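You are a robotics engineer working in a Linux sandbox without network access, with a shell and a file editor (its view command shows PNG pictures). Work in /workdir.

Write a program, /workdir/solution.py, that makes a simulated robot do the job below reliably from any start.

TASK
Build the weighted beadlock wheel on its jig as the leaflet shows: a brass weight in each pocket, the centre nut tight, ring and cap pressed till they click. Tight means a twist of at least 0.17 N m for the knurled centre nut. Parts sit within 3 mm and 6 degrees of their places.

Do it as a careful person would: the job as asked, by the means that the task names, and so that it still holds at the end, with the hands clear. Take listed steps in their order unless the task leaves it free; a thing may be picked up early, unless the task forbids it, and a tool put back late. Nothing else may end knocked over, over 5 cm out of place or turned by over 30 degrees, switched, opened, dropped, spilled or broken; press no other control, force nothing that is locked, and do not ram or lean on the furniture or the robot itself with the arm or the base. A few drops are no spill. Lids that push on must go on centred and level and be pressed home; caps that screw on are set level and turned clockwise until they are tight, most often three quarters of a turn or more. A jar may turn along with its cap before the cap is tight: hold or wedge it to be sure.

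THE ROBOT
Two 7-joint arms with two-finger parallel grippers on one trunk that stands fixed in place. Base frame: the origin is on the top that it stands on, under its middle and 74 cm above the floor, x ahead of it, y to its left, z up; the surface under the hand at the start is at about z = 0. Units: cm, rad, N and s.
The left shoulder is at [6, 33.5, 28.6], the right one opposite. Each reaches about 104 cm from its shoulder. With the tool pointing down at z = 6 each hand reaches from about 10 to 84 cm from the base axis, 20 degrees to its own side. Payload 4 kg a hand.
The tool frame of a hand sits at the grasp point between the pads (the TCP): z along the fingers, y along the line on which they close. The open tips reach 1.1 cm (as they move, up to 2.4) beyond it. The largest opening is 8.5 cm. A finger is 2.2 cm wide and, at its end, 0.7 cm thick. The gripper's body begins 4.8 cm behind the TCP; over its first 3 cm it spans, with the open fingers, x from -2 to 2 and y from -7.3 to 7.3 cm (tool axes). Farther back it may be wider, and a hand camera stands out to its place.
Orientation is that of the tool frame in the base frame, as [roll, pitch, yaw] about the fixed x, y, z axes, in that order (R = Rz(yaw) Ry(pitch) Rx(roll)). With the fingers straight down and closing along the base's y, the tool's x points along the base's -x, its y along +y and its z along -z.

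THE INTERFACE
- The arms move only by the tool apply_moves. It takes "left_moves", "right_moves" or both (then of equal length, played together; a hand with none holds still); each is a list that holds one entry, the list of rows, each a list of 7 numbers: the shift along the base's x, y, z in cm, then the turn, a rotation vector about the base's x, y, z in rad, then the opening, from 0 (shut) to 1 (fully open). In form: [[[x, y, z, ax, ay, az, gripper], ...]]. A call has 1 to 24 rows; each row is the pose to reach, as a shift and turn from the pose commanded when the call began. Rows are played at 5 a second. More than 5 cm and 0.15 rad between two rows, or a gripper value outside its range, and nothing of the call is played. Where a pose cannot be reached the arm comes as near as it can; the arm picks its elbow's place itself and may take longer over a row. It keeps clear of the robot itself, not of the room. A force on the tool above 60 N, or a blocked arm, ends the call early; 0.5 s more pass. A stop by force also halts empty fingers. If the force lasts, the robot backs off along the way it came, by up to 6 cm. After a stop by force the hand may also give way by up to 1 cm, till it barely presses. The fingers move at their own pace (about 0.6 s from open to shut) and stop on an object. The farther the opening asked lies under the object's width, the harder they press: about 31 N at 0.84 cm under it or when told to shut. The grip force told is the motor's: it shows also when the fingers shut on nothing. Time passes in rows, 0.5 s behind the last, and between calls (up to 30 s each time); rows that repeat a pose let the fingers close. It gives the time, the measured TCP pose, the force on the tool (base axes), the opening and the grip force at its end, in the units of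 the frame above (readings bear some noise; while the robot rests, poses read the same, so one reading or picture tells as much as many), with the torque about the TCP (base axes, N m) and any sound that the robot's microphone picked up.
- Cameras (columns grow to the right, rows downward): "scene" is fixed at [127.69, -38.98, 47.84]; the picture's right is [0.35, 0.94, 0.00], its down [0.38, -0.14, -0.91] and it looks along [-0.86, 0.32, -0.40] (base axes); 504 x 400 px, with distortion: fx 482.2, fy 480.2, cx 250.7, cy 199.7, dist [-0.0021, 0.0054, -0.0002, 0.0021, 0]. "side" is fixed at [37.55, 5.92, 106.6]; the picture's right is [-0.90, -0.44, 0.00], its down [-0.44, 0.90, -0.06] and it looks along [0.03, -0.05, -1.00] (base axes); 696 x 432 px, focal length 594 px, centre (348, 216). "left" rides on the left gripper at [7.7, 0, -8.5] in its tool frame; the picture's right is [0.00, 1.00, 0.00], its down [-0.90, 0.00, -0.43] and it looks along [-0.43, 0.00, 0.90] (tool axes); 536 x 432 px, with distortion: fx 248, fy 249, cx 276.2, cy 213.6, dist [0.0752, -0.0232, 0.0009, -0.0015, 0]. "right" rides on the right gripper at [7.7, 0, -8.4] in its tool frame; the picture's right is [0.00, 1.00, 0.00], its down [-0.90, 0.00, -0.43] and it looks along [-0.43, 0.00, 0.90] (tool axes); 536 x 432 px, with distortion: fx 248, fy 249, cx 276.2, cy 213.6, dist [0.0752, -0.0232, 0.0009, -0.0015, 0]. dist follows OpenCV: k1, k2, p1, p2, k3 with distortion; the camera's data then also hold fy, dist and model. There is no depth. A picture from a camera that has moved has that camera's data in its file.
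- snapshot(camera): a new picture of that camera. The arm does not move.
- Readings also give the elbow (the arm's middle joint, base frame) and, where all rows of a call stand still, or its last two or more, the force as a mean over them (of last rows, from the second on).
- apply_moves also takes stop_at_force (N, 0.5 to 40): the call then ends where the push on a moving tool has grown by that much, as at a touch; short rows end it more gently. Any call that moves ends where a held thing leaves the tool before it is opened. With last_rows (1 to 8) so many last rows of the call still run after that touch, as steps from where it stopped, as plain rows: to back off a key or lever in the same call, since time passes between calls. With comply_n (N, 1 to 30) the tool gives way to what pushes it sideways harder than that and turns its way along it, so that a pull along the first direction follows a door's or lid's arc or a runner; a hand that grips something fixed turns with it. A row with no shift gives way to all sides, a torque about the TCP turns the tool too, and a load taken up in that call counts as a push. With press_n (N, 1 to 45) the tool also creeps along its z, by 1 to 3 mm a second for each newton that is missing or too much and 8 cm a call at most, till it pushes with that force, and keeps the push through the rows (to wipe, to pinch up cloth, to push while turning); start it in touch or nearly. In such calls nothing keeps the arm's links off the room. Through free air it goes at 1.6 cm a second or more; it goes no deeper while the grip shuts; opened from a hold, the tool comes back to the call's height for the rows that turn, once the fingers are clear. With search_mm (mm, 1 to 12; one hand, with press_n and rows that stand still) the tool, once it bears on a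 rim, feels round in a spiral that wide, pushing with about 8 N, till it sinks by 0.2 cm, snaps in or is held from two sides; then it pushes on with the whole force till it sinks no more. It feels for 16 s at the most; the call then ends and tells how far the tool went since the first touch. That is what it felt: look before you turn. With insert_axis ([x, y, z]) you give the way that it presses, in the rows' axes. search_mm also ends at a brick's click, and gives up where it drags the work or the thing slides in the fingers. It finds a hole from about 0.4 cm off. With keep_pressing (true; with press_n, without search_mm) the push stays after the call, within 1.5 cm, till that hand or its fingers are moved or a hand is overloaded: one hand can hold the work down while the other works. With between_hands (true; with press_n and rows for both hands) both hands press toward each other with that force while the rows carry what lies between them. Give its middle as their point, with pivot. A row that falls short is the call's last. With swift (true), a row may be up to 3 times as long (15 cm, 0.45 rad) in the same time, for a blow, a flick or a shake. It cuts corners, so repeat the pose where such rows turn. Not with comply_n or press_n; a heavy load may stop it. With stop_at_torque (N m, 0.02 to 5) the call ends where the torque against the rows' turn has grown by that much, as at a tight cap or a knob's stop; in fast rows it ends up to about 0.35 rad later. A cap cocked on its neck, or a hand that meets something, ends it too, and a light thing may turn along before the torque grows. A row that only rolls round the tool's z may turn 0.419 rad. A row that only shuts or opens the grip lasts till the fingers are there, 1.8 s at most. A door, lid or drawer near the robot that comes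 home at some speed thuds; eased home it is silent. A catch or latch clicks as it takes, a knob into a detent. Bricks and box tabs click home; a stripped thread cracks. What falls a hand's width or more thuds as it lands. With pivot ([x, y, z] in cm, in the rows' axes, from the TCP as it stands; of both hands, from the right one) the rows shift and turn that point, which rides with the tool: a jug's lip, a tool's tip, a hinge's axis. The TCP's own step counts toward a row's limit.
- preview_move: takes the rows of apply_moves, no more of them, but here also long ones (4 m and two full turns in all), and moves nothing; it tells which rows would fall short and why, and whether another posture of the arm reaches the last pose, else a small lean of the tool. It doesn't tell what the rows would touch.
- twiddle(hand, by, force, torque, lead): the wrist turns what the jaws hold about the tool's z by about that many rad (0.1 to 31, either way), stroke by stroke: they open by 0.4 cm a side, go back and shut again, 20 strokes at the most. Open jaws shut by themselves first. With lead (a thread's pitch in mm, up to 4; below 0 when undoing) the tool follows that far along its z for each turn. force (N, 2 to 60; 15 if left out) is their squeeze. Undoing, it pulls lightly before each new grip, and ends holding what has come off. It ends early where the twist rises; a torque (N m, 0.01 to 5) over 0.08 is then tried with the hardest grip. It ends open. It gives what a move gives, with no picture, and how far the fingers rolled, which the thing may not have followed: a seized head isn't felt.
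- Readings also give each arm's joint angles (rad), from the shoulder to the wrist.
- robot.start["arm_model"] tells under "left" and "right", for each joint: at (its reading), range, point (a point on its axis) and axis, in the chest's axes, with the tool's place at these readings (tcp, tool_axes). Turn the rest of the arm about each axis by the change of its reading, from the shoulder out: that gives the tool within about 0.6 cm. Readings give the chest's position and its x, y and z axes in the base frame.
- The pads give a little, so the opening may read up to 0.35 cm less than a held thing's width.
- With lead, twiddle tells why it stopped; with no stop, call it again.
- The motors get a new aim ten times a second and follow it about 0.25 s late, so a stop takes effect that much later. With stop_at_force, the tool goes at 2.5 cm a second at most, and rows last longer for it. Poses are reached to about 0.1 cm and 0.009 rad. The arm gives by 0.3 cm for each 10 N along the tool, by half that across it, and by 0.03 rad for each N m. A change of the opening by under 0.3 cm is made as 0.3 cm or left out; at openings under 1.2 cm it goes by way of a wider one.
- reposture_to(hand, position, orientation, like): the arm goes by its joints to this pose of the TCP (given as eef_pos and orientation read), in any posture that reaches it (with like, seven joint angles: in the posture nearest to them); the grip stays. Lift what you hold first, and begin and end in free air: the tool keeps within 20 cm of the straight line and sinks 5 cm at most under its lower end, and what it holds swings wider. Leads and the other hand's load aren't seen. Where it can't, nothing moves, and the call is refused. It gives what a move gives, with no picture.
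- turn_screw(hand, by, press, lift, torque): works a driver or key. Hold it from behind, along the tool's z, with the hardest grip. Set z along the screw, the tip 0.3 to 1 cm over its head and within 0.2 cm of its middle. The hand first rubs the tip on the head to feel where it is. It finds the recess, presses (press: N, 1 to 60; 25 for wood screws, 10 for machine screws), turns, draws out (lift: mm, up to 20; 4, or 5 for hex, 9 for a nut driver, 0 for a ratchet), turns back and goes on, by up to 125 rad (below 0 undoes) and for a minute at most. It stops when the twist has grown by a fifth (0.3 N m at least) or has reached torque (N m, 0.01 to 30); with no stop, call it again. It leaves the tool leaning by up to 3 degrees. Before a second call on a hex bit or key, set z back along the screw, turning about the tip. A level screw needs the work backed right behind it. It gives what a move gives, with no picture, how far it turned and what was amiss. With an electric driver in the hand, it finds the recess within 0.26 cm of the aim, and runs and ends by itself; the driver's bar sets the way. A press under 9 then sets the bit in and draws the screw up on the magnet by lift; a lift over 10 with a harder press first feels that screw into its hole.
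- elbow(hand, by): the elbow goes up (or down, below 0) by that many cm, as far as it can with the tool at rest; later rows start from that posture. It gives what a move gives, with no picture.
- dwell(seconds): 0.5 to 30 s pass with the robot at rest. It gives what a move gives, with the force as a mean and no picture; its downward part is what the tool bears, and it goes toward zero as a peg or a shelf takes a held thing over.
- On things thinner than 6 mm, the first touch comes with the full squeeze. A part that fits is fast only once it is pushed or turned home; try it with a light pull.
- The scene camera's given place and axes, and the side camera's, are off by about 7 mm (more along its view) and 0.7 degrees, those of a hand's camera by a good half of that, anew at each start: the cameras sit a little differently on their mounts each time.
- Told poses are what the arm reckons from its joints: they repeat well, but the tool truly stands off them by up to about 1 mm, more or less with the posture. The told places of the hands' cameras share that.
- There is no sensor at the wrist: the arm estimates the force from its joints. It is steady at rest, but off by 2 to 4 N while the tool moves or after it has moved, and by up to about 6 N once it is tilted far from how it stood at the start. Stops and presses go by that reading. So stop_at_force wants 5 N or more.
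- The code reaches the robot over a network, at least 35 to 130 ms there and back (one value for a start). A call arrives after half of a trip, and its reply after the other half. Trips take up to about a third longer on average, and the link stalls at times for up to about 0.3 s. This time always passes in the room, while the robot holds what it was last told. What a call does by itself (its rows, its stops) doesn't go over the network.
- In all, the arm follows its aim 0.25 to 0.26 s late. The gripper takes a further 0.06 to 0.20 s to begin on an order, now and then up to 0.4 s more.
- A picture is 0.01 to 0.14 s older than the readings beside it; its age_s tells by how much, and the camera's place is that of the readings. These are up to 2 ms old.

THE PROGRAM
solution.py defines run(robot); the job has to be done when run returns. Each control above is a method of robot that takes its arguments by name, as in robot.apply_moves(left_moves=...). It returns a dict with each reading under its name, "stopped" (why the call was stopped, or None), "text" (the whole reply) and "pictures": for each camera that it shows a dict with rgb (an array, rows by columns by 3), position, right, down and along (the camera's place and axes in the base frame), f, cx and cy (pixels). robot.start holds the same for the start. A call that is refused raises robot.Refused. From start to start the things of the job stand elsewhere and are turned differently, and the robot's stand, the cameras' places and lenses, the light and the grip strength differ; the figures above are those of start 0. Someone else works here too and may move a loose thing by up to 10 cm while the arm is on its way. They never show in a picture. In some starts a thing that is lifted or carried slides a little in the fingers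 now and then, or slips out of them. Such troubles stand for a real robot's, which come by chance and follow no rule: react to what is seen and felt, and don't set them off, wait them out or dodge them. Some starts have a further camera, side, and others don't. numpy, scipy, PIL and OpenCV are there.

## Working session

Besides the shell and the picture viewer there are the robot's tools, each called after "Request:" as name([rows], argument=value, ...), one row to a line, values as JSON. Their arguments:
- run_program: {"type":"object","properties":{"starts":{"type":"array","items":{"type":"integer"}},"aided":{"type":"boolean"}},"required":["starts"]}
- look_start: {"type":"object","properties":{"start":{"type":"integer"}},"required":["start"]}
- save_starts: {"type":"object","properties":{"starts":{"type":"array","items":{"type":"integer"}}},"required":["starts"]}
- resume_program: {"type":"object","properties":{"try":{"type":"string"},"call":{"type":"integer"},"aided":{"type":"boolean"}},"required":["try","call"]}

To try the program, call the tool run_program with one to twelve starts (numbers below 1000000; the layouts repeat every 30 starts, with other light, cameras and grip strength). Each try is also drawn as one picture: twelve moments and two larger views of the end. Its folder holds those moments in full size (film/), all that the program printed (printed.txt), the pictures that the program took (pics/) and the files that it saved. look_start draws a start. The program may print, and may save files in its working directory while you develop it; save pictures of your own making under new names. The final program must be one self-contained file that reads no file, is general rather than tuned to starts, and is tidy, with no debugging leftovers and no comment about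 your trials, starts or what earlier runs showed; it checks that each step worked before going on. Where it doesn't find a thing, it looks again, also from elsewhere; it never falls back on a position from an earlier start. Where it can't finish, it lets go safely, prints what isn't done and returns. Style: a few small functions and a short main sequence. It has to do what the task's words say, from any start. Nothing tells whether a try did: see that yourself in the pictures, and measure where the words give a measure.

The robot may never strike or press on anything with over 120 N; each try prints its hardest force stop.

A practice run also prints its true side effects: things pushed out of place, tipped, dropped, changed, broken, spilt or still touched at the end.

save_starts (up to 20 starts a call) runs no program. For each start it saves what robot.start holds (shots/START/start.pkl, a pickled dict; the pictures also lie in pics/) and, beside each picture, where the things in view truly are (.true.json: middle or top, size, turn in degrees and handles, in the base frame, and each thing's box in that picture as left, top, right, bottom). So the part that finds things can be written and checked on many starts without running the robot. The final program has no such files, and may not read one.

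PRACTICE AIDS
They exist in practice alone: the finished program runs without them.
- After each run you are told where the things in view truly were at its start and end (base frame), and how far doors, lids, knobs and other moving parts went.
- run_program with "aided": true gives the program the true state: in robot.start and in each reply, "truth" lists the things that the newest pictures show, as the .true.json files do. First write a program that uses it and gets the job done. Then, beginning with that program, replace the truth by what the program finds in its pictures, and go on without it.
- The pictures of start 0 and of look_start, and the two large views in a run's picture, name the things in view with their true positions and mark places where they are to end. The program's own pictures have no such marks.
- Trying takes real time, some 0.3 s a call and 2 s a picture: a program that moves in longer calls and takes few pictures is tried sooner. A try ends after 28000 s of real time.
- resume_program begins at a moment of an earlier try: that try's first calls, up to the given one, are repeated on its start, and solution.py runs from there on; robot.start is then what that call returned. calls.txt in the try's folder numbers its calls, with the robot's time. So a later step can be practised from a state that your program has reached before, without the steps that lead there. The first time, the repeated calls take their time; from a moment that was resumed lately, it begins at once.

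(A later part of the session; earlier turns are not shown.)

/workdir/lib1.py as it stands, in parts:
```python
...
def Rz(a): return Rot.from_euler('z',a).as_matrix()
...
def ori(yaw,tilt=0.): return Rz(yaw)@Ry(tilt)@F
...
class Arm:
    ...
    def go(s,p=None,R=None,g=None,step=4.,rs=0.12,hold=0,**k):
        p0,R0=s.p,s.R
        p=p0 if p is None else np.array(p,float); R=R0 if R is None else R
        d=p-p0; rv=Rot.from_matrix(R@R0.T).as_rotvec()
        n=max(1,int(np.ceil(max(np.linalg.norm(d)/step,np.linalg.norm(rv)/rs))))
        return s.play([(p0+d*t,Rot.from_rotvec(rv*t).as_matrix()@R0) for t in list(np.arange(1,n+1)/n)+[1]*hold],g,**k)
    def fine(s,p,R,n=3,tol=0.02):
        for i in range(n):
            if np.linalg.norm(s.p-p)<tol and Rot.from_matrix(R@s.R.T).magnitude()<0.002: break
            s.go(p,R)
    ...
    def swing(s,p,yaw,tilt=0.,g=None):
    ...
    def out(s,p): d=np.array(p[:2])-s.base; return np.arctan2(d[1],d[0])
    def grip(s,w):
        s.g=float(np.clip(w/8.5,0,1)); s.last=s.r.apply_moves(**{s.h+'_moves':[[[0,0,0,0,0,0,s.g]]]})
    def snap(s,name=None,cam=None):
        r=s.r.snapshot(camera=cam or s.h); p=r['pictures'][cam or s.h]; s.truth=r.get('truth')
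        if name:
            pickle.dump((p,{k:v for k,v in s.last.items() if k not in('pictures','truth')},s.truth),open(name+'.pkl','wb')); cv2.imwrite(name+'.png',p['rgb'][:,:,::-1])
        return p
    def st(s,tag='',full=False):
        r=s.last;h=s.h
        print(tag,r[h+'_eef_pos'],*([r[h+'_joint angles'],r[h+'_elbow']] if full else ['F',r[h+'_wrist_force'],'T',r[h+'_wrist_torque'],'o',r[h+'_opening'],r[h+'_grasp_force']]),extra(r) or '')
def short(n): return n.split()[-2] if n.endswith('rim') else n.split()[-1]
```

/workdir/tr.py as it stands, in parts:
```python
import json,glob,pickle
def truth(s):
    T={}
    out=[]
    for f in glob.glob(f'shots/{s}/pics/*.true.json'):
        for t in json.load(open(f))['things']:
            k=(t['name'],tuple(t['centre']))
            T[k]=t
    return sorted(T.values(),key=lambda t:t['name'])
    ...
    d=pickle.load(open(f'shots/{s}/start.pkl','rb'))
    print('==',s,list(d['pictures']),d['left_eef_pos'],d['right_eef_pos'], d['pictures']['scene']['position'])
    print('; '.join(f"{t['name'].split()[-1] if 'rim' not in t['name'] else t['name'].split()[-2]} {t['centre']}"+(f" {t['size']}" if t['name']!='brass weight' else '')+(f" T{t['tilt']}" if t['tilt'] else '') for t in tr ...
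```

```bash
cd /workdir; cat $(ls -d runs/* | tail -1)/printed.txt | head -24
```

```text
start [44.28, -12.52, 25.59] [0.075, 0.408, -0.593, 1.592, 0.239, 1.215, 2.426] [22.39, -32.4, 67.29] 
park [32.06, -42.07, 30.03] [-0.295, -0.056, 0.042, 1.937, 0.003, 1.262, 0.002] [3.6, -32.78, 70.61] 
start [45.59, 29.69, 24.81] [-0.747, 0.609, -1.323, 1.712, 0.613, 1.312, 2.438] [22.61, 49.78, 63.39] 
park [32.05, 42.04, 30.09] [-1.035, -0.047, -0.656, 1.916, -0.03, 1.267, 0.054] [4.19, 31.28, 70.6] 
0 0 [30.04, 0.1, 14.99] [0.616, 0.478, -0.454, 1.854, 0.267, 0.874, -0.257] [21.91, -22.5, 66.11] 
     [ 0.04  0.1  -0.01] [-0.05 -0.06 -0.03] [-0.01  0.06  0.04] [-0.005  0.002  0.   ] [-0.003  0.002 -0.001]
1.5 0 [30.01, -0.06, 14.98] [0.347, 0.593, -0.869, 1.848, 0.539, 0.962, 0.995] [27.98, -25.79, 63.7] 
     [ 0.01 -0.06 -0.02] [ 0.03  0.02 -0.02] [ 0.01  0.02 -0.03] [-0.002  0.008  0.009] [-0.001 -0.002 -0.002]
-1.5 0 [30.0, -0.0, 15.03] [0.899, 0.428, -0.054, 1.873, 0.03, 0.841, -1.527] [17.2, -19.7, 66.9] 
     [ 0.   -0.    0.03] [ 0.02 -0.01  0.01] [ 0.02 -0.01  0.02] [ 0. -0. -0.] [ 0.    -0.     0.001]
-2.6 0 [29.87, 0.05, 14.93] [1.114, 0.429, 0.232, 1.88, -0.126, 0.85, -2.478] [14.29, -17.4, 66.79] 
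     [-0.13  0.05 -0.07] [ 0.03 -0.   -0.09] [0.05 0.02 0.06] [-0.003  0.002 -0.002] [0.005 0.003 0.   ]
0 0 [14.98, 0.03, 11.97] [0.85, 0.438, -0.586, 2.105, 0.365, 0.698, -0.367] [18.09, -20.2, 66.79] 
     [-0.02  0.03 -0.03] [0.08 0.01 0.03] [0.   0.   0.01] [0.001 0.005 0.004] [-0.006 -0.004 -0.005]
0 0 [19.95, 19.97, 12.0] [1.035, 0.801, -0.506, 1.384, 0.407, 1.063, -0.293] [21.8, -7.5, 58.1] 
     [-0.05 -0.03  0.  ] [-0.01 -0.06  0.  ] [-0.01  0.05  0.03] [-0.001  0.004  0.004] [ 0.002  0.001 -0.004]
0 0.5 [12.01, -20.03, 11.95] [0.703, 0.449, -0.552, 2.306, 0.202, 0.958, -0.29] [20.11, -21.9, 66.6] 
     [ 0.01 -0.03 -0.05] [0.06 0.01 0.06] [-0.08 -0.02 -0.04] [ 0.004 -0.     0.001] [0.002 0.002 0.001]
0 0.5 [20.01, -34.96, 11.96] [-0.223, 0.386, -0.096, 2.321, 0.033, 0.935, -0.042] [21.3, -37.01, 67.61] 
     [ 0.01  0.04 -0.04] [ 0.04 -0.06  0.09] [ 0.02  0.08 -0.05] [ 0.001 -0.001  0.   ] [-0.001  0.006  0.002]
0 0.6 [11.88, -44.99, 11.98] [-0.899, 0.457, 0.291, 2.292, -0.098, 1.011, 0.168] [17.3, -48.0, 66.2] 
     [-0.12  0.01 -0.02] [ 0.06 -0.06  0.05] [ 0.    0.04 -0.08] [ 0.002 -0.005 -0.005] [ 0.    -0.003 -0.001]
0 0 [35.07, -34.92, 12.0] [-0.154, 0.284, -0.101, 2.264, 0.052, 0.6, -0.059] [17.5, -35.31, 68.99] 
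     [0.07 0.08 0.  ] [-0.05 -0.08  0.01] [-0.04 -0.08  0.02] [-0.001  0.006 -0.005] [ 0.001 -0.006 -0.004]
```

```bash
cd /workdir
cat > ex5.py <<'E'
import sys
def run(robot):
    sys.stdout=open('log.txt','w',buffering=1)
    L=Arm(robot,'left'); A=Arm(robot,'right')
    np.set_printoptions(precision=3,suppress=True)
    p=[32,42,30]; L.swing(p,L.out(p))
    p=[30,0,15]; A.swing(p,A.out(p))
    p0=A.p; R0=A.R; c=np.zeros(3)
    def mv(d,n=1,hold=0,tag='',**k):
        nonlocal c
        d=np.array(d,float)
        A.last=robot.apply_moves(right_moves=[[[*map(float,d*min(1,(i+1)/n)),0,0,0,1] for i in range(n+hold)]],**k); c=c+d
        print(tag,d,n,hold,A.p-p0-c,Rot.from_matrix(A.R@R0.T).as_rotvec(),A.f,A.last['time_s'])
    for i in range(3): mv([0,0,0])
    A.last=robot.dwell(seconds=2); print('dwell',A.p-p0-c)
    for i in range(4): mv([0.03,0,0])
    for i in range(4): mv([0,0.1,0])
    for i in range(4): mv([0,0,-0.5])
    for i in range(4): mv([0,0,0.5],3,3)
    for i in range(4): mv([0,0,-2*(-1)**i],8,0)
    for i in range(4): mv([0,0,-2*(-1)**i],4,0,'sf',stop_at_force=6)
    for i in range(4): mv([3*(-1)**i,0,0],1,0)
    for i in range(3): mv([0,0,0],1,4)
E
cat lib1.py ex5.py > solution.py
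```

```text
(no output)
```

Request:
run_program(starts=[8], aided=true)

```text
start 8: the program ran to its end; ended at 54 s after 38 calls; force stops 0; side effects: none; picture: runs/008_start8/film.png
truly, at the start (base frame, cm): hex hub middle [51.6, -23.8, 3.9], turned -70.0 degrees; brass disc middle [10.1, -20.4, 0.4], turned 51.0 degrees; inner rim middle [35.0, 46.1, 0.9], turned -71.0 degrees; trail tyre middle [41.9, 30.5, 1.9], turned -87.0 degrees; retaining plate middle [17.6, 41.0, 0.6], turned 40.0 degrees; spoked outer rim middle [26.2, 2.7, 0.6], turned -153.0 degrees; brass weight middle [24.7, 44.5, 1.1], turned 66.0 degrees; brass weight middle [39.9, 2.4, 1.1], turned -12.0 degrees; brass weight middle [32.7, 27.6, 1.1], turned -114.0 degrees; brass weight middle [34.9, -1.1, 1.1], turned -173.0 degrees; brass weight middle [23.9, 24.3, 1.1], turned -147.0 degrees; brass weight middle [33.0, 20.9, 1.1], turned 91.0 degrees; beadlock ring middle [40.1, -16.4, 2.5], turned -81.0 degrees; knurled centre nut middle [26.4, -12.3, 0.8], turned 160.0 degrees; hub cap middle [47.4, -13.6, 0.6], turned 32.0 degrees; ring rest middle [39.4, -12.3, 1.1], turned -81.0 degrees
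truly, at the end (base frame, cm): hex hub middle [51.6, -23.8, 3.9], turned -70.0 degrees; brass disc middle [10.1, -20.4, 0.4], turned 51.0 degrees; inner rim middle [35.0, 46.1, 0.9], turned -71.0 degrees; trail tyre middle [41.9, 30.5, 1.9], turned -87.0 degrees; retaining plate middle [17.6, 41.0, 0.6], turned 40.0 degrees; spoked outer rim middle [26.2, 2.7, 0.6], turned -153.0 degrees; brass weight middle [24.7, 44.5, 1.1], turned 66.0 degrees; brass weight middle [39.9, 2.4, 1.1], turned -12.0 degrees; brass weight middle [32.7, 27.6, 1.1], turned -114.0 degrees; brass weight middle [34.9, -1.1, 1.1], turned -173.0 degrees; brass weight middle [23.9, 24.3, 1.1], turned -147.0 degrees; brass weight middle [33.0, 20.9, 1.1], turned 91.0 degrees; beadlock ring middle [40.1, -16.4, 2.5], turned -81.0 degrees; knurled centre nut middle [26.4, -12.3, 0.8], turned 160.0 degrees; hub cap middle [47.4, -13.6, 0.6], turned 32.0 degrees; ring rest middle [39.4, -12.3, 1.1], turned -81.0 degrees
```

```bash
cd /workdir; cat $(ls -d runs/* | tail -1)/log.txt
```

```text
 [0. 0. 0.] 1 0 [0.06 0.04 0.01] [-0.     0.     0.002] [-1.2 -1.5  0. ] 12.0
 [0. 0. 0.] 1 0 [0.06 0.04 0.02] [-0.     0.     0.002] [-1.1 -1.5  0. ] 12.8
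 [0. 0. 0.] 1 0 [0.06 0.04 0.02] [-0.     0.     0.002] [-1.2 -1.5  0. ] 13.5
dwell [0.06 0.04 0.02]
 [0.03 0.   0.  ] 1 0 [0.03 0.04 0.02] [-0.     0.     0.002] [-1.2 -1.5  0. ] 16.8
 [0.03 0.   0.  ] 1 0 [-0.    0.04  0.02] [-0.     0.     0.002] [-1.2 -1.5  0. ] 17.6
 [0.03 0.   0.  ] 1 0 [0.09 0.08 0.01] [-0.     0.     0.002] [-1.3 -1.9  0.1] 18.3
 [0.03 0.   0.  ] 1 0 [0.05 0.08 0.01] [-0.     0.     0.002] [-1.4 -1.9  0.1] 19.1
 [0.  0.1 0. ] 1 0 [0.02 0.08 0.02] [-0.     0.     0.002] [-1.9 -1.7 -0.1] 19.8
 [0.  0.1 0. ] 1 0 [0.09 0.11 0.01] [-0.     0.     0.002] [-1.8 -1.4 -0.2] 20.6
 [0.  0.1 0. ] 1 0 [0.04 0.06 0.01] [-0.     0.     0.002] [-1.7 -1.7 -0.4] 21.3
 [0.  0.1 0. ] 1 0 [0.01 0.06 0.01] [-0.     0.     0.002] [-1.5 -1.5 -0.1] 22.1
 [ 0.   0.  -0.5] 1 0 [0.05 0.1  0.02] [-0.     0.     0.002] [-1.4 -1.2  0.2] 22.8
 [ 0.   0.  -0.5] 1 0 [ 0.04  0.07 -0.01] [-0.     0.     0.002] [-1.5 -1.   0.3] 23.6
 [ 0.   0.  -0.5] 1 0 [ 0.07  0.07 -0.02] [-0.     0.     0.002] [-1.9 -1.2  0.3] 24.3
 [ 0.   0.  -0.5] 1 0 [ 0.07  0.09 -0.02] [-0.     0.     0.002] [-1.  -1.2  0.6] 25.1
 [0.  0.  0.5] 3 3 [0.06 0.06 0.  ] [-0.     0.     0.002] [-0.5 -0.9 -0.8] 26.8
 [0.  0.  0.5] 3 3 [0.03 0.07 0.  ] [-0.     0.     0.002] [-0.5 -0.5 -0.5] 28.6
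 [0.  0.  0.5] 3 3 [0.05 0.07 0.  ] [-0.     0.     0.002] [-1.  -0.4 -0.4] 30.3
 [0.  0.  0.5] 3 3 [ 0.05  0.05 -0.04] [-0.     0.     0.002] [-1.4 -0.2 -0.6] 32.1
 [ 0.  0. -2.] 8 0 [ 0.05  0.02 -0.04] [-0.     0.     0.002] [-1.5 -0.1  0.4] 34.2
 [0. 0. 2.] 8 0 [ 0.06  0.03 -0.01] [ 0.002 -0.001  0.002] [-1.8  0.2 -0.7] 36.4
 [ 0.  0. -2.] 8 0 [ 0.04  0.02 -0.03] [-0.     0.     0.002] [-0.5  0.8  1.1] 38.5
 [0. 0. 2.] 8 0 [ 0.07  0.02 -0.05] [-0.     0.     0.002] [-1.   0.5  0.1] 40.7
sf [ 0.  0. -2.] 4 0 [ 0.05  0.06 -0.07] [ 0.002 -0.001 -0.007] [-0.5 -0.1  1.3] 42.0
sf [0. 0. 2.] 4 0 [ 0.09  0.06 -0.01] [ 0.003 -0.002 -0.007] [0.2 0.9 0.1] 43.4
sf [ 0.  0. -2.] 4 0 [0.07 0.07 0.  ] [ 0.002 -0.001 -0.007] [0.1 0.1 1.4] 44.7
sf [0. 0. 2.] 4 0 [ 0.09  0.05 -0.05] [ 0.003 -0.002 -0.007] [ 0.3 -0.7 -0.6] 46.1
 [3. 0. 0.] 1 0 [0.11 0.07 0.02] [ 0.003  0.    -0.007] [-0.3 -0.5  0.3] 46.8
 [-3.  0.  0.] 1 0 [ 0.07 -0.   -0.06] [ 0.002 -0.004 -0.007] [ 0.2 -0.1 -1.1] 47.6
 [3. 0. 0.] 1 0 [ 0.14  0.04 -0.01] [ 0.003  0.    -0.007] [-1.1 -0.1 -0.2] 48.3
 [-3.  0.  0.] 1 0 [ 0.09  0.01 -0.07] [ 0.003 -0.002 -0.007] [-0.6  0.1 -0.1] 49.1
 [0. 0. 0.] 1 4 [ 0.09 -0.    0.02] [ 0.002 -0.001 -0.007] [-0.5  0.2 -0.4] 50.6
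 [0. 0. 0.] 1 4 [0.09 0.01 0.02] [ 0.002 -0.001 -0.007] [-0.5  0.2 -0.3] 52.2
 [0. 0. 0.] 1 4 [0.09 0.01 0.02] [ 0.002 -0.001 -0.007] [-0.4  0.2 -0.3] 53.7
```

```bash
cd /workdir
cat > ex6.py <<'E'
import sys
def run(robot):
    sys.stdout=open('log.txt','w',buffering=1)
    L=Arm(robot,'left'); A=Arm(robot,'right')
    np.set_printoptions(precision=3,suppress=True)
    T={short(t['name']):t for t in robot.start['truth']}
    def park(X):
        p=[32,42*np.sign(X.base[1]),30]; X.swing(p,X.out(p))
    park(L); park(A)
    J=np.array([29.8,10.6,0])
    for X in (L,A):
        i=0
        for dy in (-2.4,-0.8,0.8,2.4):
            y=X.out(J)+dy
            for off in ([0,0,7],[-7,5*np.sign(dy),12],[-5,-6*np.sign(dy),20]):
                X.swing(J+Rz(y)@np.array(off,float),y); X.snap(f'cal_{X.h}_{i}'); i+=1
        park(X)
    L.last=robot.dwell(seconds=0.5)
    P=np.array([38,-8,32.])
    Rl=Rz(-1.0)@np.array([[0,0,1],[0,-1,0],[1,0,0.]])
    u=Rl[:,2]
    pl=P-u*10.5-Rl@np.array([7.7,0,-8.5])
    r=robot.reposture_to(hand='left',position=[float(x) for x in pl-u*6],orientation=[float(x) for x in Rot.from_matrix(Rl).as_euler('xyz')]); L.last=r; L.st('rep',1)
    L.go(pl,Rl)
    yaw=-1.0+np.pi
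    A.swing(P,yaw); 
    for w in (8.5,6,4,2,1,0):
        A.grip(w); A.st(f'w{w}'); L.last=A.last; L.snap(f'fing_{w}')
    A.grip(8.5)
    for n,z,w in (('hub',7.9,2.5),('outer',1.9,7.5),('nut',2.3,4),('cap',2.1,4),('weight',3.1,3),('ring',3.9,7.5)):
        c=np.array(T[n]['centre']) if n!='weight' else np.array([34.9,-1.1,1.1])
        y={'outer':1.1,'cap':1.7,'ring':0.2}.get(n,A.out(c))
        A.swing([c[0],c[1],16],y,g=w/8.5); A.go([c[0],c[1],z+2]); A.fine([c[0],c[1],z],ori(y)); A.grip(0); A.st(n)
        A.go([c[0],c[1],16]); A.snap(n+'_held')
        A.swing(P+[0,0,z-c[2]],yaw); L.last=A.last; L.snap(n+'_side')
        A.go(A.p+[0,0,7]); L.last=A.last; L.snap(n+'_under')
        A.swing([c[0],c[1],16],y); A.go([c[0],c[1],z+0.05]); A.grip(w); A.go([c[0],c[1],16])
E
cat lib1.py ex6.py > solution.py
```

```text
(no output)
```

Request:
run_program(starts=[8], aided=true)

```text
start 8: the program crashed; ended at 80 s after 58 calls; force stops 0; side effects: none; picture: runs/009_start8/film.png
truly, at the start (base frame, cm): hex hub middle [51.6, -23.8, 3.9], turned -70.0 degrees; brass disc middle [10.1, -20.4, 0.4], turned 51.0 degrees; inner rim middle [35.0, 46.1, 0.9], turned -71.0 degrees; trail tyre middle [41.9, 30.5, 1.9], turned -87.0 degrees; retaining plate middle [17.6, 41.0, 0.6], turned 40.0 degrees; spoked outer rim middle [26.2, 2.7, 0.6], turned -153.0 degrees; brass weight middle [24.7, 44.5, 1.1], turned 66.0 degrees; brass weight middle [39.9, 2.4, 1.1], turned -12.0 degrees; brass weight middle [32.7, 27.6, 1.1], turned -114.0 degrees; brass weight middle [34.9, -1.1, 1.1], turned -173.0 degrees; brass weight middle [23.9, 24.3, 1.1], turned -147.0 degrees; brass weight middle [33.0, 20.9, 1.1], turned 91.0 degrees; beadlock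 ring middle [40.1, -16.4, 2.5], turned -81.0 degrees; knurled centre nut middle [26.4, -12.3, 0.8], turned 160.0 degrees; hub cap middle [47.4, -13.6, 0.6], turned 32.0 degrees; ring rest middle [39.4, -12.3, 1.1], turned -81.0 degrees
truly, at the end (base frame, cm): hex hub middle [51.6, -23.8, 3.9], turned -70.0 degrees; brass disc middle [10.1, -20.4, 0.4], turned 51.0 degrees; inner rim middle [35.0, 46.1, 0.9], turned -71.0 degrees; trail tyre middle [41.9, 30.5, 1.9], turned -87.0 degrees; retaining plate middle [17.6, 41.0, 0.6], turned 40.0 degrees; spoked outer rim middle [26.2, 2.7, 0.6], turned -153.0 degrees; brass weight middle [24.7, 44.5, 1.1], turned 66.0 degrees; brass weight middle [39.9, 2.4, 1.1], turned -12.0 degrees; brass weight middle [32.7, 27.6, 1.1], turned -114.0 degrees; brass weight middle [34.9, -1.1, 1.1], turned -173.0 degrees; brass weight middle [23.9, 24.3, 1.1], turned -147.0 degrees; brass weight middle [33.0, 20.9, 1.1], turned 91.0 degrees; beadlock ring middle [40.1, -16.4, 2.5], turned -81.0 degrees; knurled centre nut middle [26.4, -12.3, 0.8], turned 160.0 degrees; hub cap middle [47.4, -13.6, 0.6], turned 32.0 degrees; weight block middle [18.6, 24.6, 0.6], turned -65.0 degrees
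<frozen runpy>:88: UserWarning: Gimbal lock detected. Setting third angle to zero since it is not possible to uniquely determine all angles.
Traceback (most recent call last):
  File "solution.py", line 87, in run
    r=robot.reposture_to(hand='left',position=[float(x) for x in pl-u*6],orientation=[float(x) for x in Rot.from_matrix(Rl).as_euler('xyz')]); L.last=r; L.st('rep',1)
Refused: it found no way there; nothing moved
```

```bash
cd /workdir; cat $(ls -d runs/* | tail -1)/log.txt
```

```text
(no output)
```

```bash
cd /workdir; tail -4 runs/009_start8/calls.txt
python3 - <<'E'
s=open('ex6.py').read()
a=s.index("    park(L); park(A)"); b=s.index("    yaw=-1.0+np.pi")
s=s[:a]+"""    import json
    T={'hub':[51.6,-23.8,3.9],'outer':[26.2,2.7,.6],'nut':[26.4,-12.3,.8],'cap':[47.4,-13.6,.6],'ring':[40.1,-16.4,2.5]}
    T={k:{'centre':v} for k,v in T.items()}
    P=np.array([42,-24,36.])
    Rl=ori(-1.0,-1.5); u=Rl[:,2]
    pl=P-u*11-Rl@np.array([7.7,0,-8.5])
    L.swing([36,-12,30],-1.0); L.swing(pl,-1.0,-1.5); L.st('rep',1)
"""+s[b:]
s=s.replace("yaw=-1.0+np.pi","yaw=-1.0").replace("A.swing([c[0],c[1],16],y,g=w/8.5)","A.swing([38,-32,36],yaw); A.swing([38,-32,12],y); A.swing([c[0],c[1],11],y,g=w/8.5)").replace("A.go([c[0],c[1],16]); A.snap(n+'_held')","A.go([c[0],c[1],12]); A.snap(n+'_held'); A.swing([38,-32,13],yaw); A.swing([38,-32,36],yaw)").replace("A.swing([c[0],c[1],16],y); A.go([c[0],c[1],z+0.05]); A.grip(w); A.go([c[0],c[1],16])","A.swing([38,-32,36],yaw); A.swing([38,-32,13],y); A.swing([c[0],c[1],12],y); A.go([c[0],c[1],z+0.05]); A.grip(w); A.go([c[0],c[1],12]); A.swing([38,-32,13],yaw)")
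open('ex6.py','w').write(s)
E
cat lib1.py ex6.py > solution.py
```

```text
54 71.2 s snapshot
55 76.6 s apply_moves
56 78.8 s apply_moves
57 79.9 s dwell
```

Request:
resume_program(try="runs/009_start8", call=57, aided=true)

```text
start 8: the program crashed; ended at 143 s after 50 calls; force stops 1, the hardest at 86 N; side effects: none; picture: runs/010_start8/film.png
truly, at the start (base frame, cm): hex hub middle [51.6, -23.8, 3.9], turned -70.0 degrees; brass disc middle [10.1, -20.4, 0.4], turned 51.0 degrees; inner rim middle [35.0, 46.1, 0.9], turned -71.0 degrees; trail tyre middle [41.9, 30.5, 1.9], turned -87.0 degrees; retaining plate middle [17.6, 41.0, 0.6], turned 40.0 degrees; spoked outer rim middle [26.2, 2.7, 0.6], turned -153.0 degrees; brass weight middle [24.7, 44.5, 1.1], turned 66.0 degrees; brass weight middle [39.9, 2.4, 1.1], turned -12.0 degrees; brass weight middle [32.7, 27.6, 1.1], turned -114.0 degrees; brass weight middle [34.9, -1.1, 1.1], turned -173.0 degrees; brass weight middle [23.9, 24.3, 1.1], turned -147.0 degrees; brass weight middle [33.0, 20.9, 1.1], turned 91.0 degrees; beadlock ring middle [40.1, -16.4, 2.5], turned -81.0 degrees; knurled centre nut middle [26.4, -12.3, 0.8], turned 160.0 degrees; hub cap middle [47.4, -13.6, 0.6], turned 32.0 degrees; ring rest middle [39.4, -12.3, 1.1], turned -81.0 degrees
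truly, at the end (base frame, cm): hex hub middle [51.6, -23.9, 3.9], turned -70.0 degrees; brass disc middle [10.1, -20.4, 0.4], turned 51.0 degrees; inner rim middle [35.0, 46.1, 0.9], turned -71.0 degrees; trail tyre middle [41.9, 30.5, 1.9], turned -87.0 degrees; retaining plate middle [17.6, 41.0, 0.6], turned 40.0 degrees; spoked outer rim middle [26.2, 2.7, 0.6], turned -153.0 degrees; brass weight middle [24.7, 44.5, 1.1], turned 66.0 degrees; brass weight middle [39.9, 2.4, 1.1], turned -12.0 degrees; brass weight middle [32.7, 27.6, 1.1], turned -114.0 degrees; brass weight middle [34.9, -1.1, 1.1], turned -173.0 degrees; brass weight middle [23.9, 24.3, 1.1], turned -147.0 degrees; brass weight middle [33.0, 20.9, 1.1], turned 91.0 degrees; beadlock ring middle [40.1, -16.4, 2.5], turned -81.0 degrees; knurled centre nut middle [26.4, -12.3, 0.8], turned 160.0 degrees; hub cap middle [47.4, -13.6, 0.6], turned 32.0 degrees; ring rest middle [39.4, -12.3, 1.1], turned -81.0 degrees
Traceback (most recent call last):
  File "solution.py", line 89, in run
    A.go([c[0],c[1],12]); A.snap(n+'_held'); A.swing([38,-32,13],yaw); A.swing([38,-32,36],yaw)
                                             ~~~~~~~^^^^^^^^^^^^^^^^^
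  File "solution.py", line 52, in swing
    return s.play(P,g)
           ~~~~~~^^^^^
  File "solution.py", line 26, in play
    s.last=s.r.apply_moves(**{s.h+'_moves':[rows]},**k); s.g=g
           ~~~~~~~~~~~~~~~^^^^^^^^^^^^^^^^^^^^^^^^^^^^^
Refused: row 1 steps farther than a row can; nothing moved
```

```bash
cd /workdir; cat $(ls -d runs/* | tail -1)/log.txt
```

```text
rep [40.29, -21.5, 28.46] [1.216, 0.689, 0.279, 2.243, 0.016, -1.274, -0.18] [15.9, 7.91, 60.91] 
w8.5 [42.06, -23.95, 36.05] F [-2.0, 0.7, 0.6] T [-0.14, -0.31, 0.12] o 8.53 0.1 ['left_mean force: [0.16, 1.84, 1.47]', 'right_mean force: [-1.89, 1.0, 0.79]']
w6 [42.06, -23.95, 36.04] F [-2.0, 0.8, 0.6] T [-0.14, -0.32, 0.12] o 6.01 0.0 ['left_mean force: [0.16, 1.85, 1.47]', 'right_mean force: [-2.04, 0.75, 0.59]']
w4 [42.06, -23.94, 36.04] F [-2.0, 0.7, 0.6] T [-0.14, -0.33, 0.11] o 4.0 0.0 ['left_mean force: [0.14, 1.84, 1.47]', 'right_mean force: [-2.04, 0.76, 0.58]']
w2 [42.06, -23.95, 36.04] F [-2.1, 0.7, 0.6] T [-0.13, -0.32, 0.11] o 2.01 0.1 ['left_mean force: [0.12, 1.84, 1.48]', 'right_mean force: [-2.04, 0.74, 0.61]']
w1 [42.06, -23.95, 36.04] F [-2.1, 0.7, 0.6] T [-0.14, -0.33, 0.11] o 0.99 0.1 ['left_mean force: [0.13, 1.83, 1.47]', 'right_mean force: [-2.05, 0.73, 0.62]']
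w0 [42.06, -23.95, 36.04] F [-2.1, 0.7, 0.6] T [-0.15, -0.32, 0.11] o 0.0 29.6 ['left_mean force: [0.14, 1.84, 1.46]', 'right_mean force: [-2.04, 0.73, 0.63]']
hub [51.59, -23.79, 7.98] F [0.3, 0.5, -0.4] T [-0.09, 0.04, 0.0] o 0.78 39.3 ['left_mean force: [-0.3, 2.28, 1.6]', 'right_mean force: [0.4, 0.47, -0.39]']
!! ['right hand out of reach, approached as far as the arm can: row 4 (row 4: the arm would meet the other arm; short by 1.0 cm and 0.0 rad)', 'stops so far: 1, the hardest at 86 N', 'stopped in row 5 (left hand): the force on the tool passed its limit at 86 N (the readings are from after the stop) (hand on the other arm); the commanded pose is now the measured one']
!! ['right hand out of reach, approached as far as the arm can: row 1 (row 1: the arm would meet the other arm; short by 0.9 cm and 0.0 rad)', 'stops so far: 1, the hardest at 86 N']
!! ['right hand out of reach, approached as far as the arm can: row 1 (row 1: the arm would meet the other arm; short by 3.8 cm and 0.035 rad)', 'stops so far: 1, the hardest at 86 N']
!! ['right hand out of reach, approached as far as the arm can: row 1 (row 1: the arm would meet the other arm; short by 3.8 cm and 0.035 rad)', 'stops so far: 1, the hardest at 86 N']
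!! ['right hand out of reach, approached as far as the arm can: row 1 (row 1: the arm would meet the other arm; short by 3.8 cm and 0.035 rad)', 'stops so far: 1, the hardest at 86 N']
outer [38.58, -19.31, 10.86] F [10.6, -15.1, -0.3] T [2.49, 1.65, 0.16] o 0.0 31.4 ['left_mean force: [-9.79, 18.45, 0.22]', 'right_mean force: [10.6, -15.26, -0.5]', 'stops so far: 1, the hardest at 86 N']
!! ['right hand out of reach, approached as far as the arm can: row 1 (row 1: the arm would meet the other arm; short by 3.2 cm and 0.0 rad)', 'stops so far: 1, the hardest at 86 N']
```

```bash
cd /workdir/runs/010_start8; python3 -c "
import cv2,numpy as np,glob
def c(n):
    im=cv2.imread(n+'.png')
    im=np.clip((im/255.)**0.6*255,0,255).astype(np.uint8)
    if 'held' not in n: im=im[::-1,::-1].copy()
    cv2.putText(im,n,(5,20),0,0.7,(0,255,255),2)
    return im
N='fing_8.5 fing_4 fing_0 hub_held hub_side hub_under'.split()
rows=[np.hstack([c(n) for n in N[i:i+3]]) for i in (0,3)]
cv2.imwrite('/workdir/pics/m.png',np.vstack(rows))
"
```

```text
(no output)
```

View /workdir/pics/m.png

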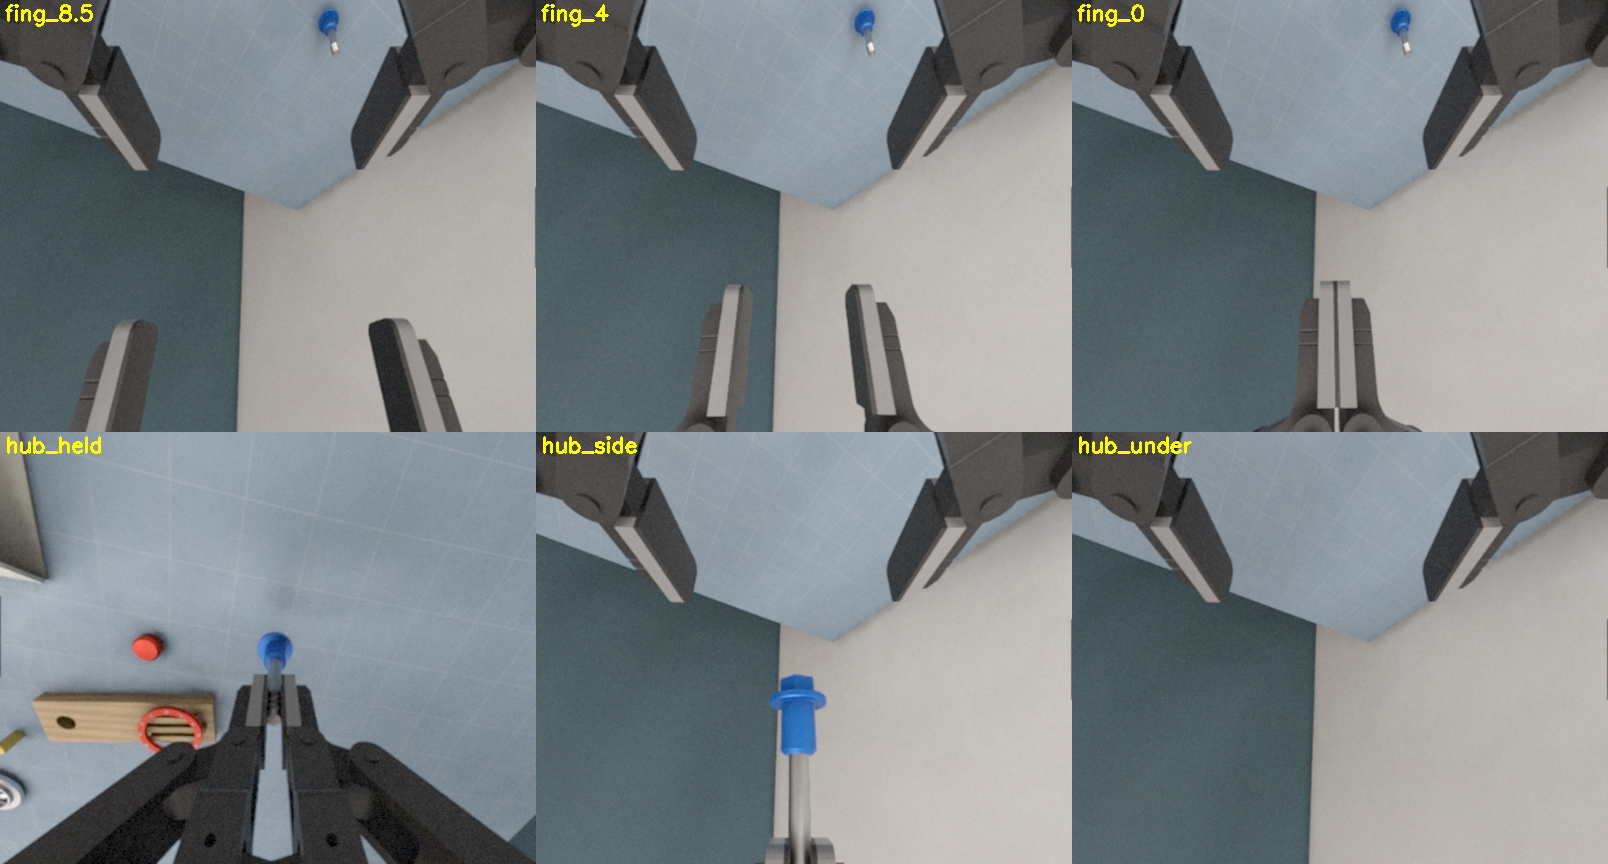

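```bash
cd /workdir
cat > vis.py <<'E'
import numpy as np, cv2, pickle
from scipy.spatial.transform import Rotation as Rot
from scipy.optimize import least_squares
class View:
    def __init__(s,pic,mount=np.zeros(6)):
        s.pic=pic; s.rgb=pic['rgb'].astype(np.float32); s.mount(mount)
    def mount(s,m):
        p=s.pic; axes=np.array([p['right'],p['down'],p['along']]).T
        s.c=p['position']+axes@m[:3]; s.R=axes@Rot.from_rotvec(m[3:]).as_matrix(); return s
    def project(s,X):
        p=s.pic; Q=(np.asarray(X,float)-s.c)@s.R
        z=np.maximum(Q[...,2],1e-3); x,y=Q[...,0]/z,Q[...,1]/z
        k1,k2,p1,p2,k3=p.get('dist',np.zeros(5))
        r2=x*x+y*y; k=1+r2*(k1+r2*(k2+r2*k3))
        u=p['f']*(x*k+2*p1*x*y+p2*(r2+2*x*x))+p['cx']; v=p.get('fy',p['f'])*(y*k+p1*(r2+2*y*y)+2*p2*x*y)+p['cy']
        return np.where((r2<2.5)[...,None],np.stack([u,v],-1),-1e3)
    def sample(s,uv,img=None):
        uv=uv.astype(np.float32)
        return cv2.remap(s.rgb if img is None else img,uv[...,0],uv[...,1],cv2.INTER_CUBIC,borderMode=cv2.BORDER_REPLICATE)
    def edges(s,X,T,reach):
        u=s.project(X); t=s.project(X+0.01*T)-u; t/=np.linalg.norm(t,axis=1,keepdims=True)+1e-9
        n=t[:,::-1]*[1,-1]; k=np.arange(-reach-1,reach+1.01,0.25)
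        prof=sum(s.sample(u[:,None]+n[:,None]*k[:,None]+a*t[:,None]) for a in(-1,0,1))/3
        g=np.linalg.norm(prof[:,6:]-prof[:,:-6],axis=2); k=k[3:-3]
        i=np.clip(g.argmax(1),1,len(k)-2); j=np.arange(len(u)); a,b,c=g[j,i-1],g[j,i],g[j,i+1]
        d=k[i]+0.25*np.clip(0.5*(c-a)/np.maximum(2*b-a-c,1e-6),-1,1)
        h,w=s.rgb.shape[:2]
        ok=(b>=a)&(b>=c)&(u>3).all(1)&(u<[w-4,h-4]).all(1)
        return u+n*d[:,None],n,b*ok
def circle(c,r,n=72):
    a=np.arange(n)*2*np.pi/n
    return np.array(c)+r*np.c_[np.cos(a),np.sin(a),0*a],np.c_[-np.sin(a),np.cos(a),0*a]
def load(f,m=np.zeros(6)):
    p,r,t=pickle.load(open(f,'rb')); v=View(p,m); v.r=r; v.t=t; return v
def plane_img(v,o,ex,ey,half,res):
    k=np.arange(-half,half+1e-6,res); A,B=np.meshgrid(k,-k)
    return np.clip(v.sample(v.project(np.array(o)+A[...,None]*np.array(ex)+B[...,None]*np.array(ey))),0,255).astype(np.uint8)
E
cat > t_cal.py <<'E'
from vis import *
np.set_printoptions(precision=4,suppress=True)
for hand in('left','right'):
    V=[load(f'runs/009_start8/cal_{hand}_{i}.pkl') for i in range(12)]
    x=np.array([0,0,0,0,0,0,29.8,10.6,4.75,0.8])
    for reach in (12,6,3,2,2):
        obs=[]
        for v in V:
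            v.mount(x[:6]); X,T=circle([x[6],x[7],x[9]],x[8],120)
            e,n,b=v.edges(X,T,reach)
            rad=np.c_[T[:,1],-T[:,0],T[:,2]]; far=((v.c-X)*rad).sum(1)<0
            ok=(b>25)&far
            obs.append((ok,e[ok],n[ok]))
        def res(x,sep=False):
            X,T=circle([x[6],x[7],x[9]],x[8],120)
            r=[((v.mount(x[:6]).project(X[ok])-e)*n).sum(1) for v,(ok,e,n) in zip(V,obs)]
            return r if sep else np.concatenate(r+[x[:3]/0.4*.3,x[3:6]/0.007*.3,[(x[9]-0.8)*100]])
        x=least_squares(res,x,loss='soft_l1',f_scale=0.3,x_scale=[1,1,1,.05,.05,.05,1,1,1,1]).x
        print(hand,reach,x,np.median(np.abs(res(x))))
    print([f'{np.median(np.abs(r)):.2f}/{len(r)}' for r in res(x,True)])
    np.save(f'mount8_{hand}.npy',x[:6])
    ims=[plane_img(v,[x[6],x[7],3.0],[0,-1,0],[1,0,0],2.2,0.015) for v in V]
    cv2.imwrite(f'pics/{hand}.png',np.clip(np.vstack([np.hstack(ims[:6]),np.hstack(ims[6:])])[:,:,::-1]*2.,0,255).astype(np.uint8))
cv2.imwrite('pics/m.png',np.vstack([cv2.imread(f'pics/{h}.png') for h in('left','right')]))
E
python3 t_cal.py
```

```text
left 12 [-0.1191  0.1072  0.806   0.0038 -0.0039  0.0015 30.4647 10.0379  4.731
  0.8   ] 0.5093452023297549
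left 6 [-0.0871  0.0615  0.7766  0.0006 -0.0061  0.0021 30.498  10.0156  4.8032
  0.8   ] 0.20590769361438127
left 3 [-0.0875  0.0681  0.7812  0.001  -0.0061  0.0022 30.497  10.0149  4.8029
  0.8   ] 0.2029221156556259
left 2 [-0.0877  0.0697  0.7835  0.0011 -0.0061  0.0023 30.4966 10.0151  4.8022
  0.8   ] 0.20071382174298624
left 2 [-0.0873  0.0687  0.7832  0.001  -0.0062  0.0023 30.4965 10.0151  4.8023
  0.8   ] 0.2027925688062751
['0.19/84', '0.19/99', '0.14/93', '0.38/78', '0.26/81', '0.14/98', '0.14/79', '0.22/74', '0.18/93', '0.22/67', '0.16/93', '0.35/87']
right 12 [ 0.105   0.0416  0.3638 -0.0057  0.0005 -0.002  30.4653 10.0023  4.7331
  0.8002] 0.5267121352417663
right 6 [ 0.094   0.1057  0.3826 -0.0038  0.0016 -0.0033 30.5074  9.9725  4.8051
  0.8001] 0.18416068135138722
right 3 [ 0.1016  0.0974  0.3877 -0.004   0.0013 -0.003  30.5056  9.9736  4.8021
  0.8001] 0.1802167178385154
right 2 [ 0.0998  0.1022  0.3873 -0.0038  0.0013 -0.003  30.5051  9.9727  4.8032
  0.8001] 0.1803883942965318
right 2 [ 0.1002  0.1003  0.3864 -0.0039  0.0013 -0.0029 30.5048  9.9723  4.8033
  0.8001] 0.17730698216373564
['0.24/80', '0.21/75', '0.25/98', '0.13/75', '0.31/83', '0.11/84', '0.12/74', '0.15/99', '0.25/82', '0.20/85', '0.22/115', '0.10/87']
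```

View /workdir/pics/m.png

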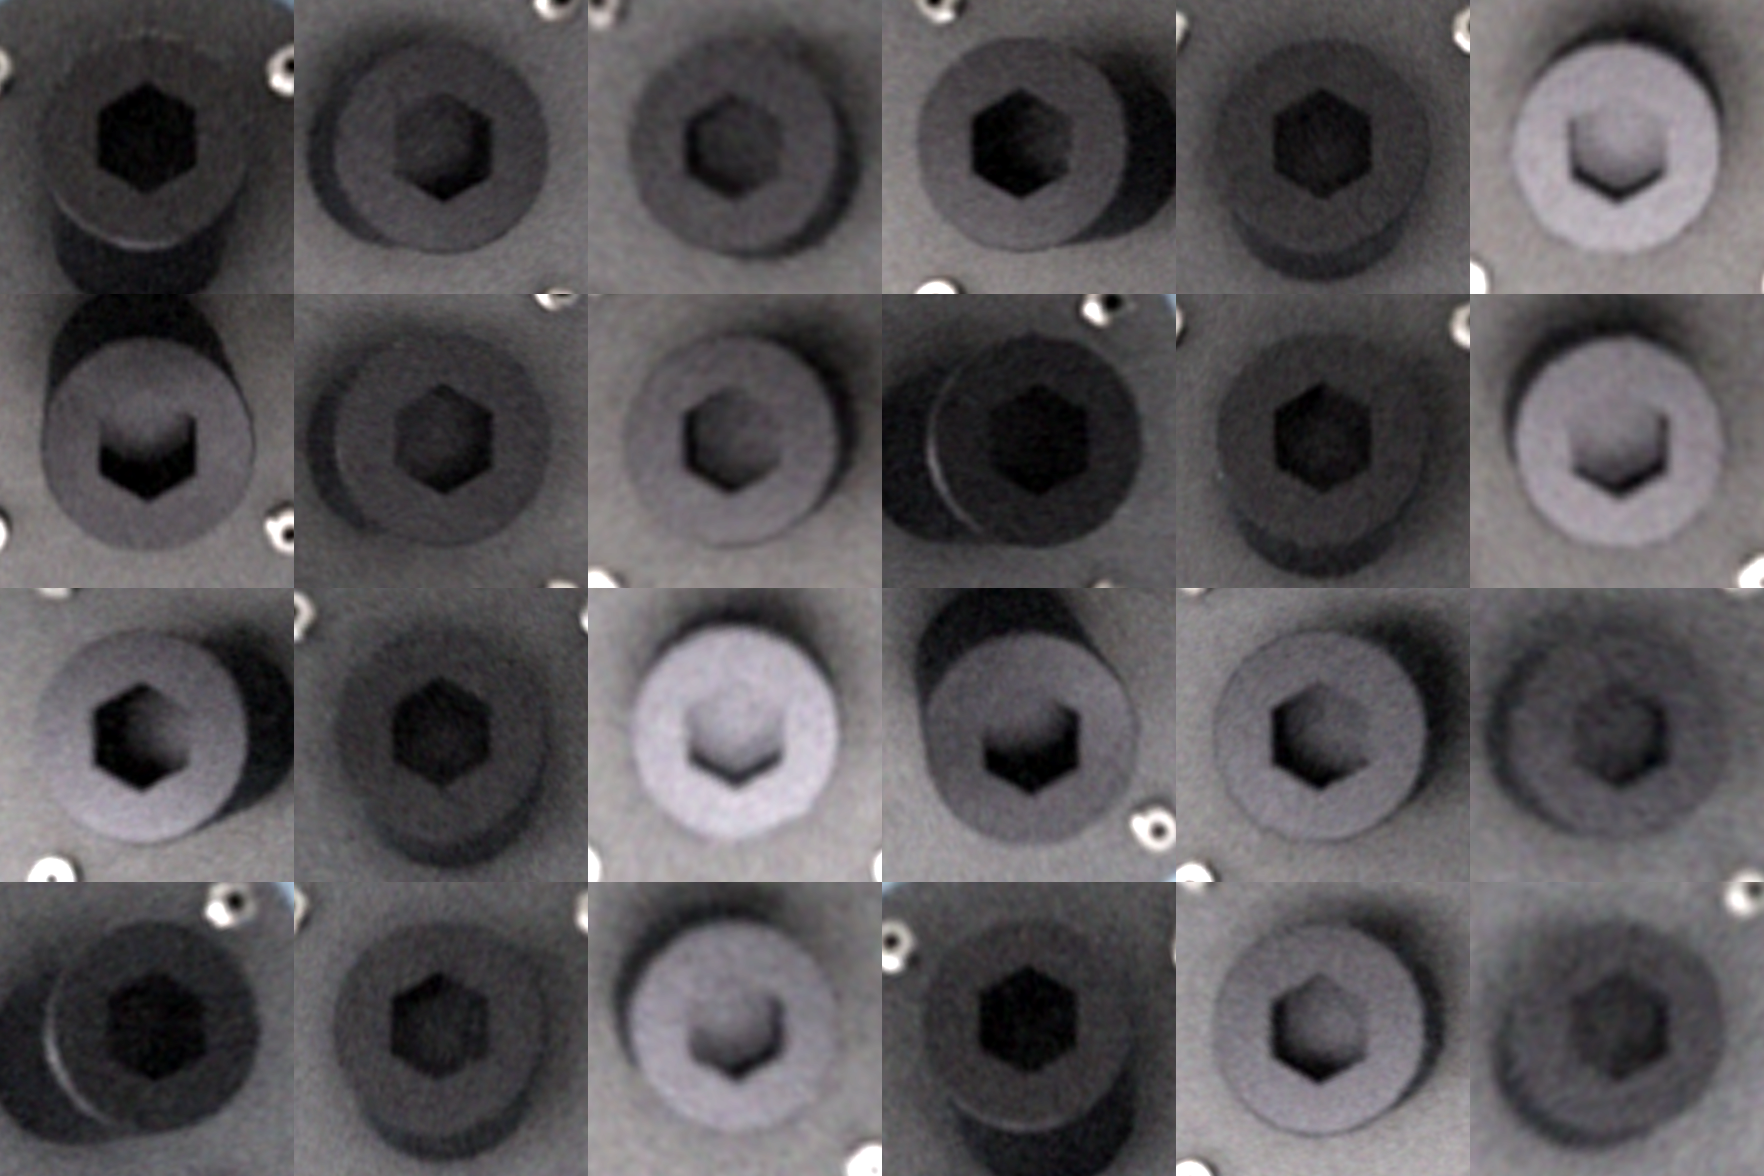

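```bash
cd /workdir
cat > t_geo.py <<'E'
from vis import *
M={h:np.load(f'mount8_{h}.npy') for h in('left','right')}
def grid(im,half,res,lab):
    im=np.clip((im[:,:,::-1]/255.)**0.7*255,0,255).astype(np.uint8).copy()
    n=im.shape[0]
    for k in np.arange(-int(half),int(half)+.1,0.5):
        i=int(round((k+half)/res)); L=14 if k==int(k) else 7
        cv2.line(im,(i,n//2-L//2),(i,n//2+L//2),(0,255,0),1); cv2.line(im,(n//2-L//2,i),(n//2+L//2,i),(0,255,0),1)
    cv2.putText(im,lab,(5,20),0,0.7,(0,255,255),2); return im
ims=[]
for n,h,c in (('inner','left',[35,46.1,1.8]),('outer','right',[26.2,2.7,1.25]),('ring','right',[40.1,-16.4,2.7]),('nut','right',[26.4,-12.3,1.5]),('cap','right',[47.4,-13.6,1.1])):
    v=load(f'runs/006_start8/{n}_a.pkl',M[h]); ims.append(grid(plane_img(v,c,[0,-1,0],[1,0,0],3.2,0.0128),3.2,0.0128,n))
for n,h,c in (('plate','left',[17.6,41,1.1]),('disc','right',[10.1,-20.4,.7]),('tyre','left',[41.9,30.5,3.8])):
    v=load(f'runs/005_start8/{n}_b.pkl',M[h]); ims.append(grid(plane_img(v,c,[0,-1,0],[1,0,0],3.2,0.0128),3.2,0.0128,n))
ey=np.array([np.sin(-1),-np.cos(-1),0]); 
for n,o in (('hub_side',[42,-24,36+4-5.5]),('fing_8.5',[42,-24,36]),('fing_4',[42,-24,36]),('fing_0',[42,-24,36])):
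    v=load(f'runs/010_start8/{n}.pkl',M['left']); print(n,v.r['right_eef_pos'])
    o=np.array(v.r['right_eef_pos'])+([0,0,-5.5] if 'hub' in n else [0,0,0])
    if n=='fing_8.5': o=o+ey*3
    if 'fing' in n: o=o-1.1*np.array([np.cos(-1),np.sin(-1),0])
    ims.append(grid(plane_img(v,o,ey,[0,0,1],3.2,0.0128),3.2,0.0128,n))
cv2.imwrite('pics/m.png',np.vstack([np.hstack(ims[i:i+4]) for i in (0,4,8)]))
E
python3 t_geo.py
```

```text
Traceback (most recent call last):
  File "/workdir/t_geo.py", line 12, in <module>
    v=load(f'runs/006_start8/{n}_a.pkl',M[h]); ims.append(grid(plane_img(v,c,[0,-1,0],[1,0,0],3.2,0.0128),3.2,0.0128,n))
  File "/workdir/vis.py", line 34, in load
    p,r,t=pickle.load(open(f,'rb')); v=View(p,m); v.r=r; v.t=t; return v
    ^^^^^
ValueError: not enough values to unpack (expected 3, got 2)
```

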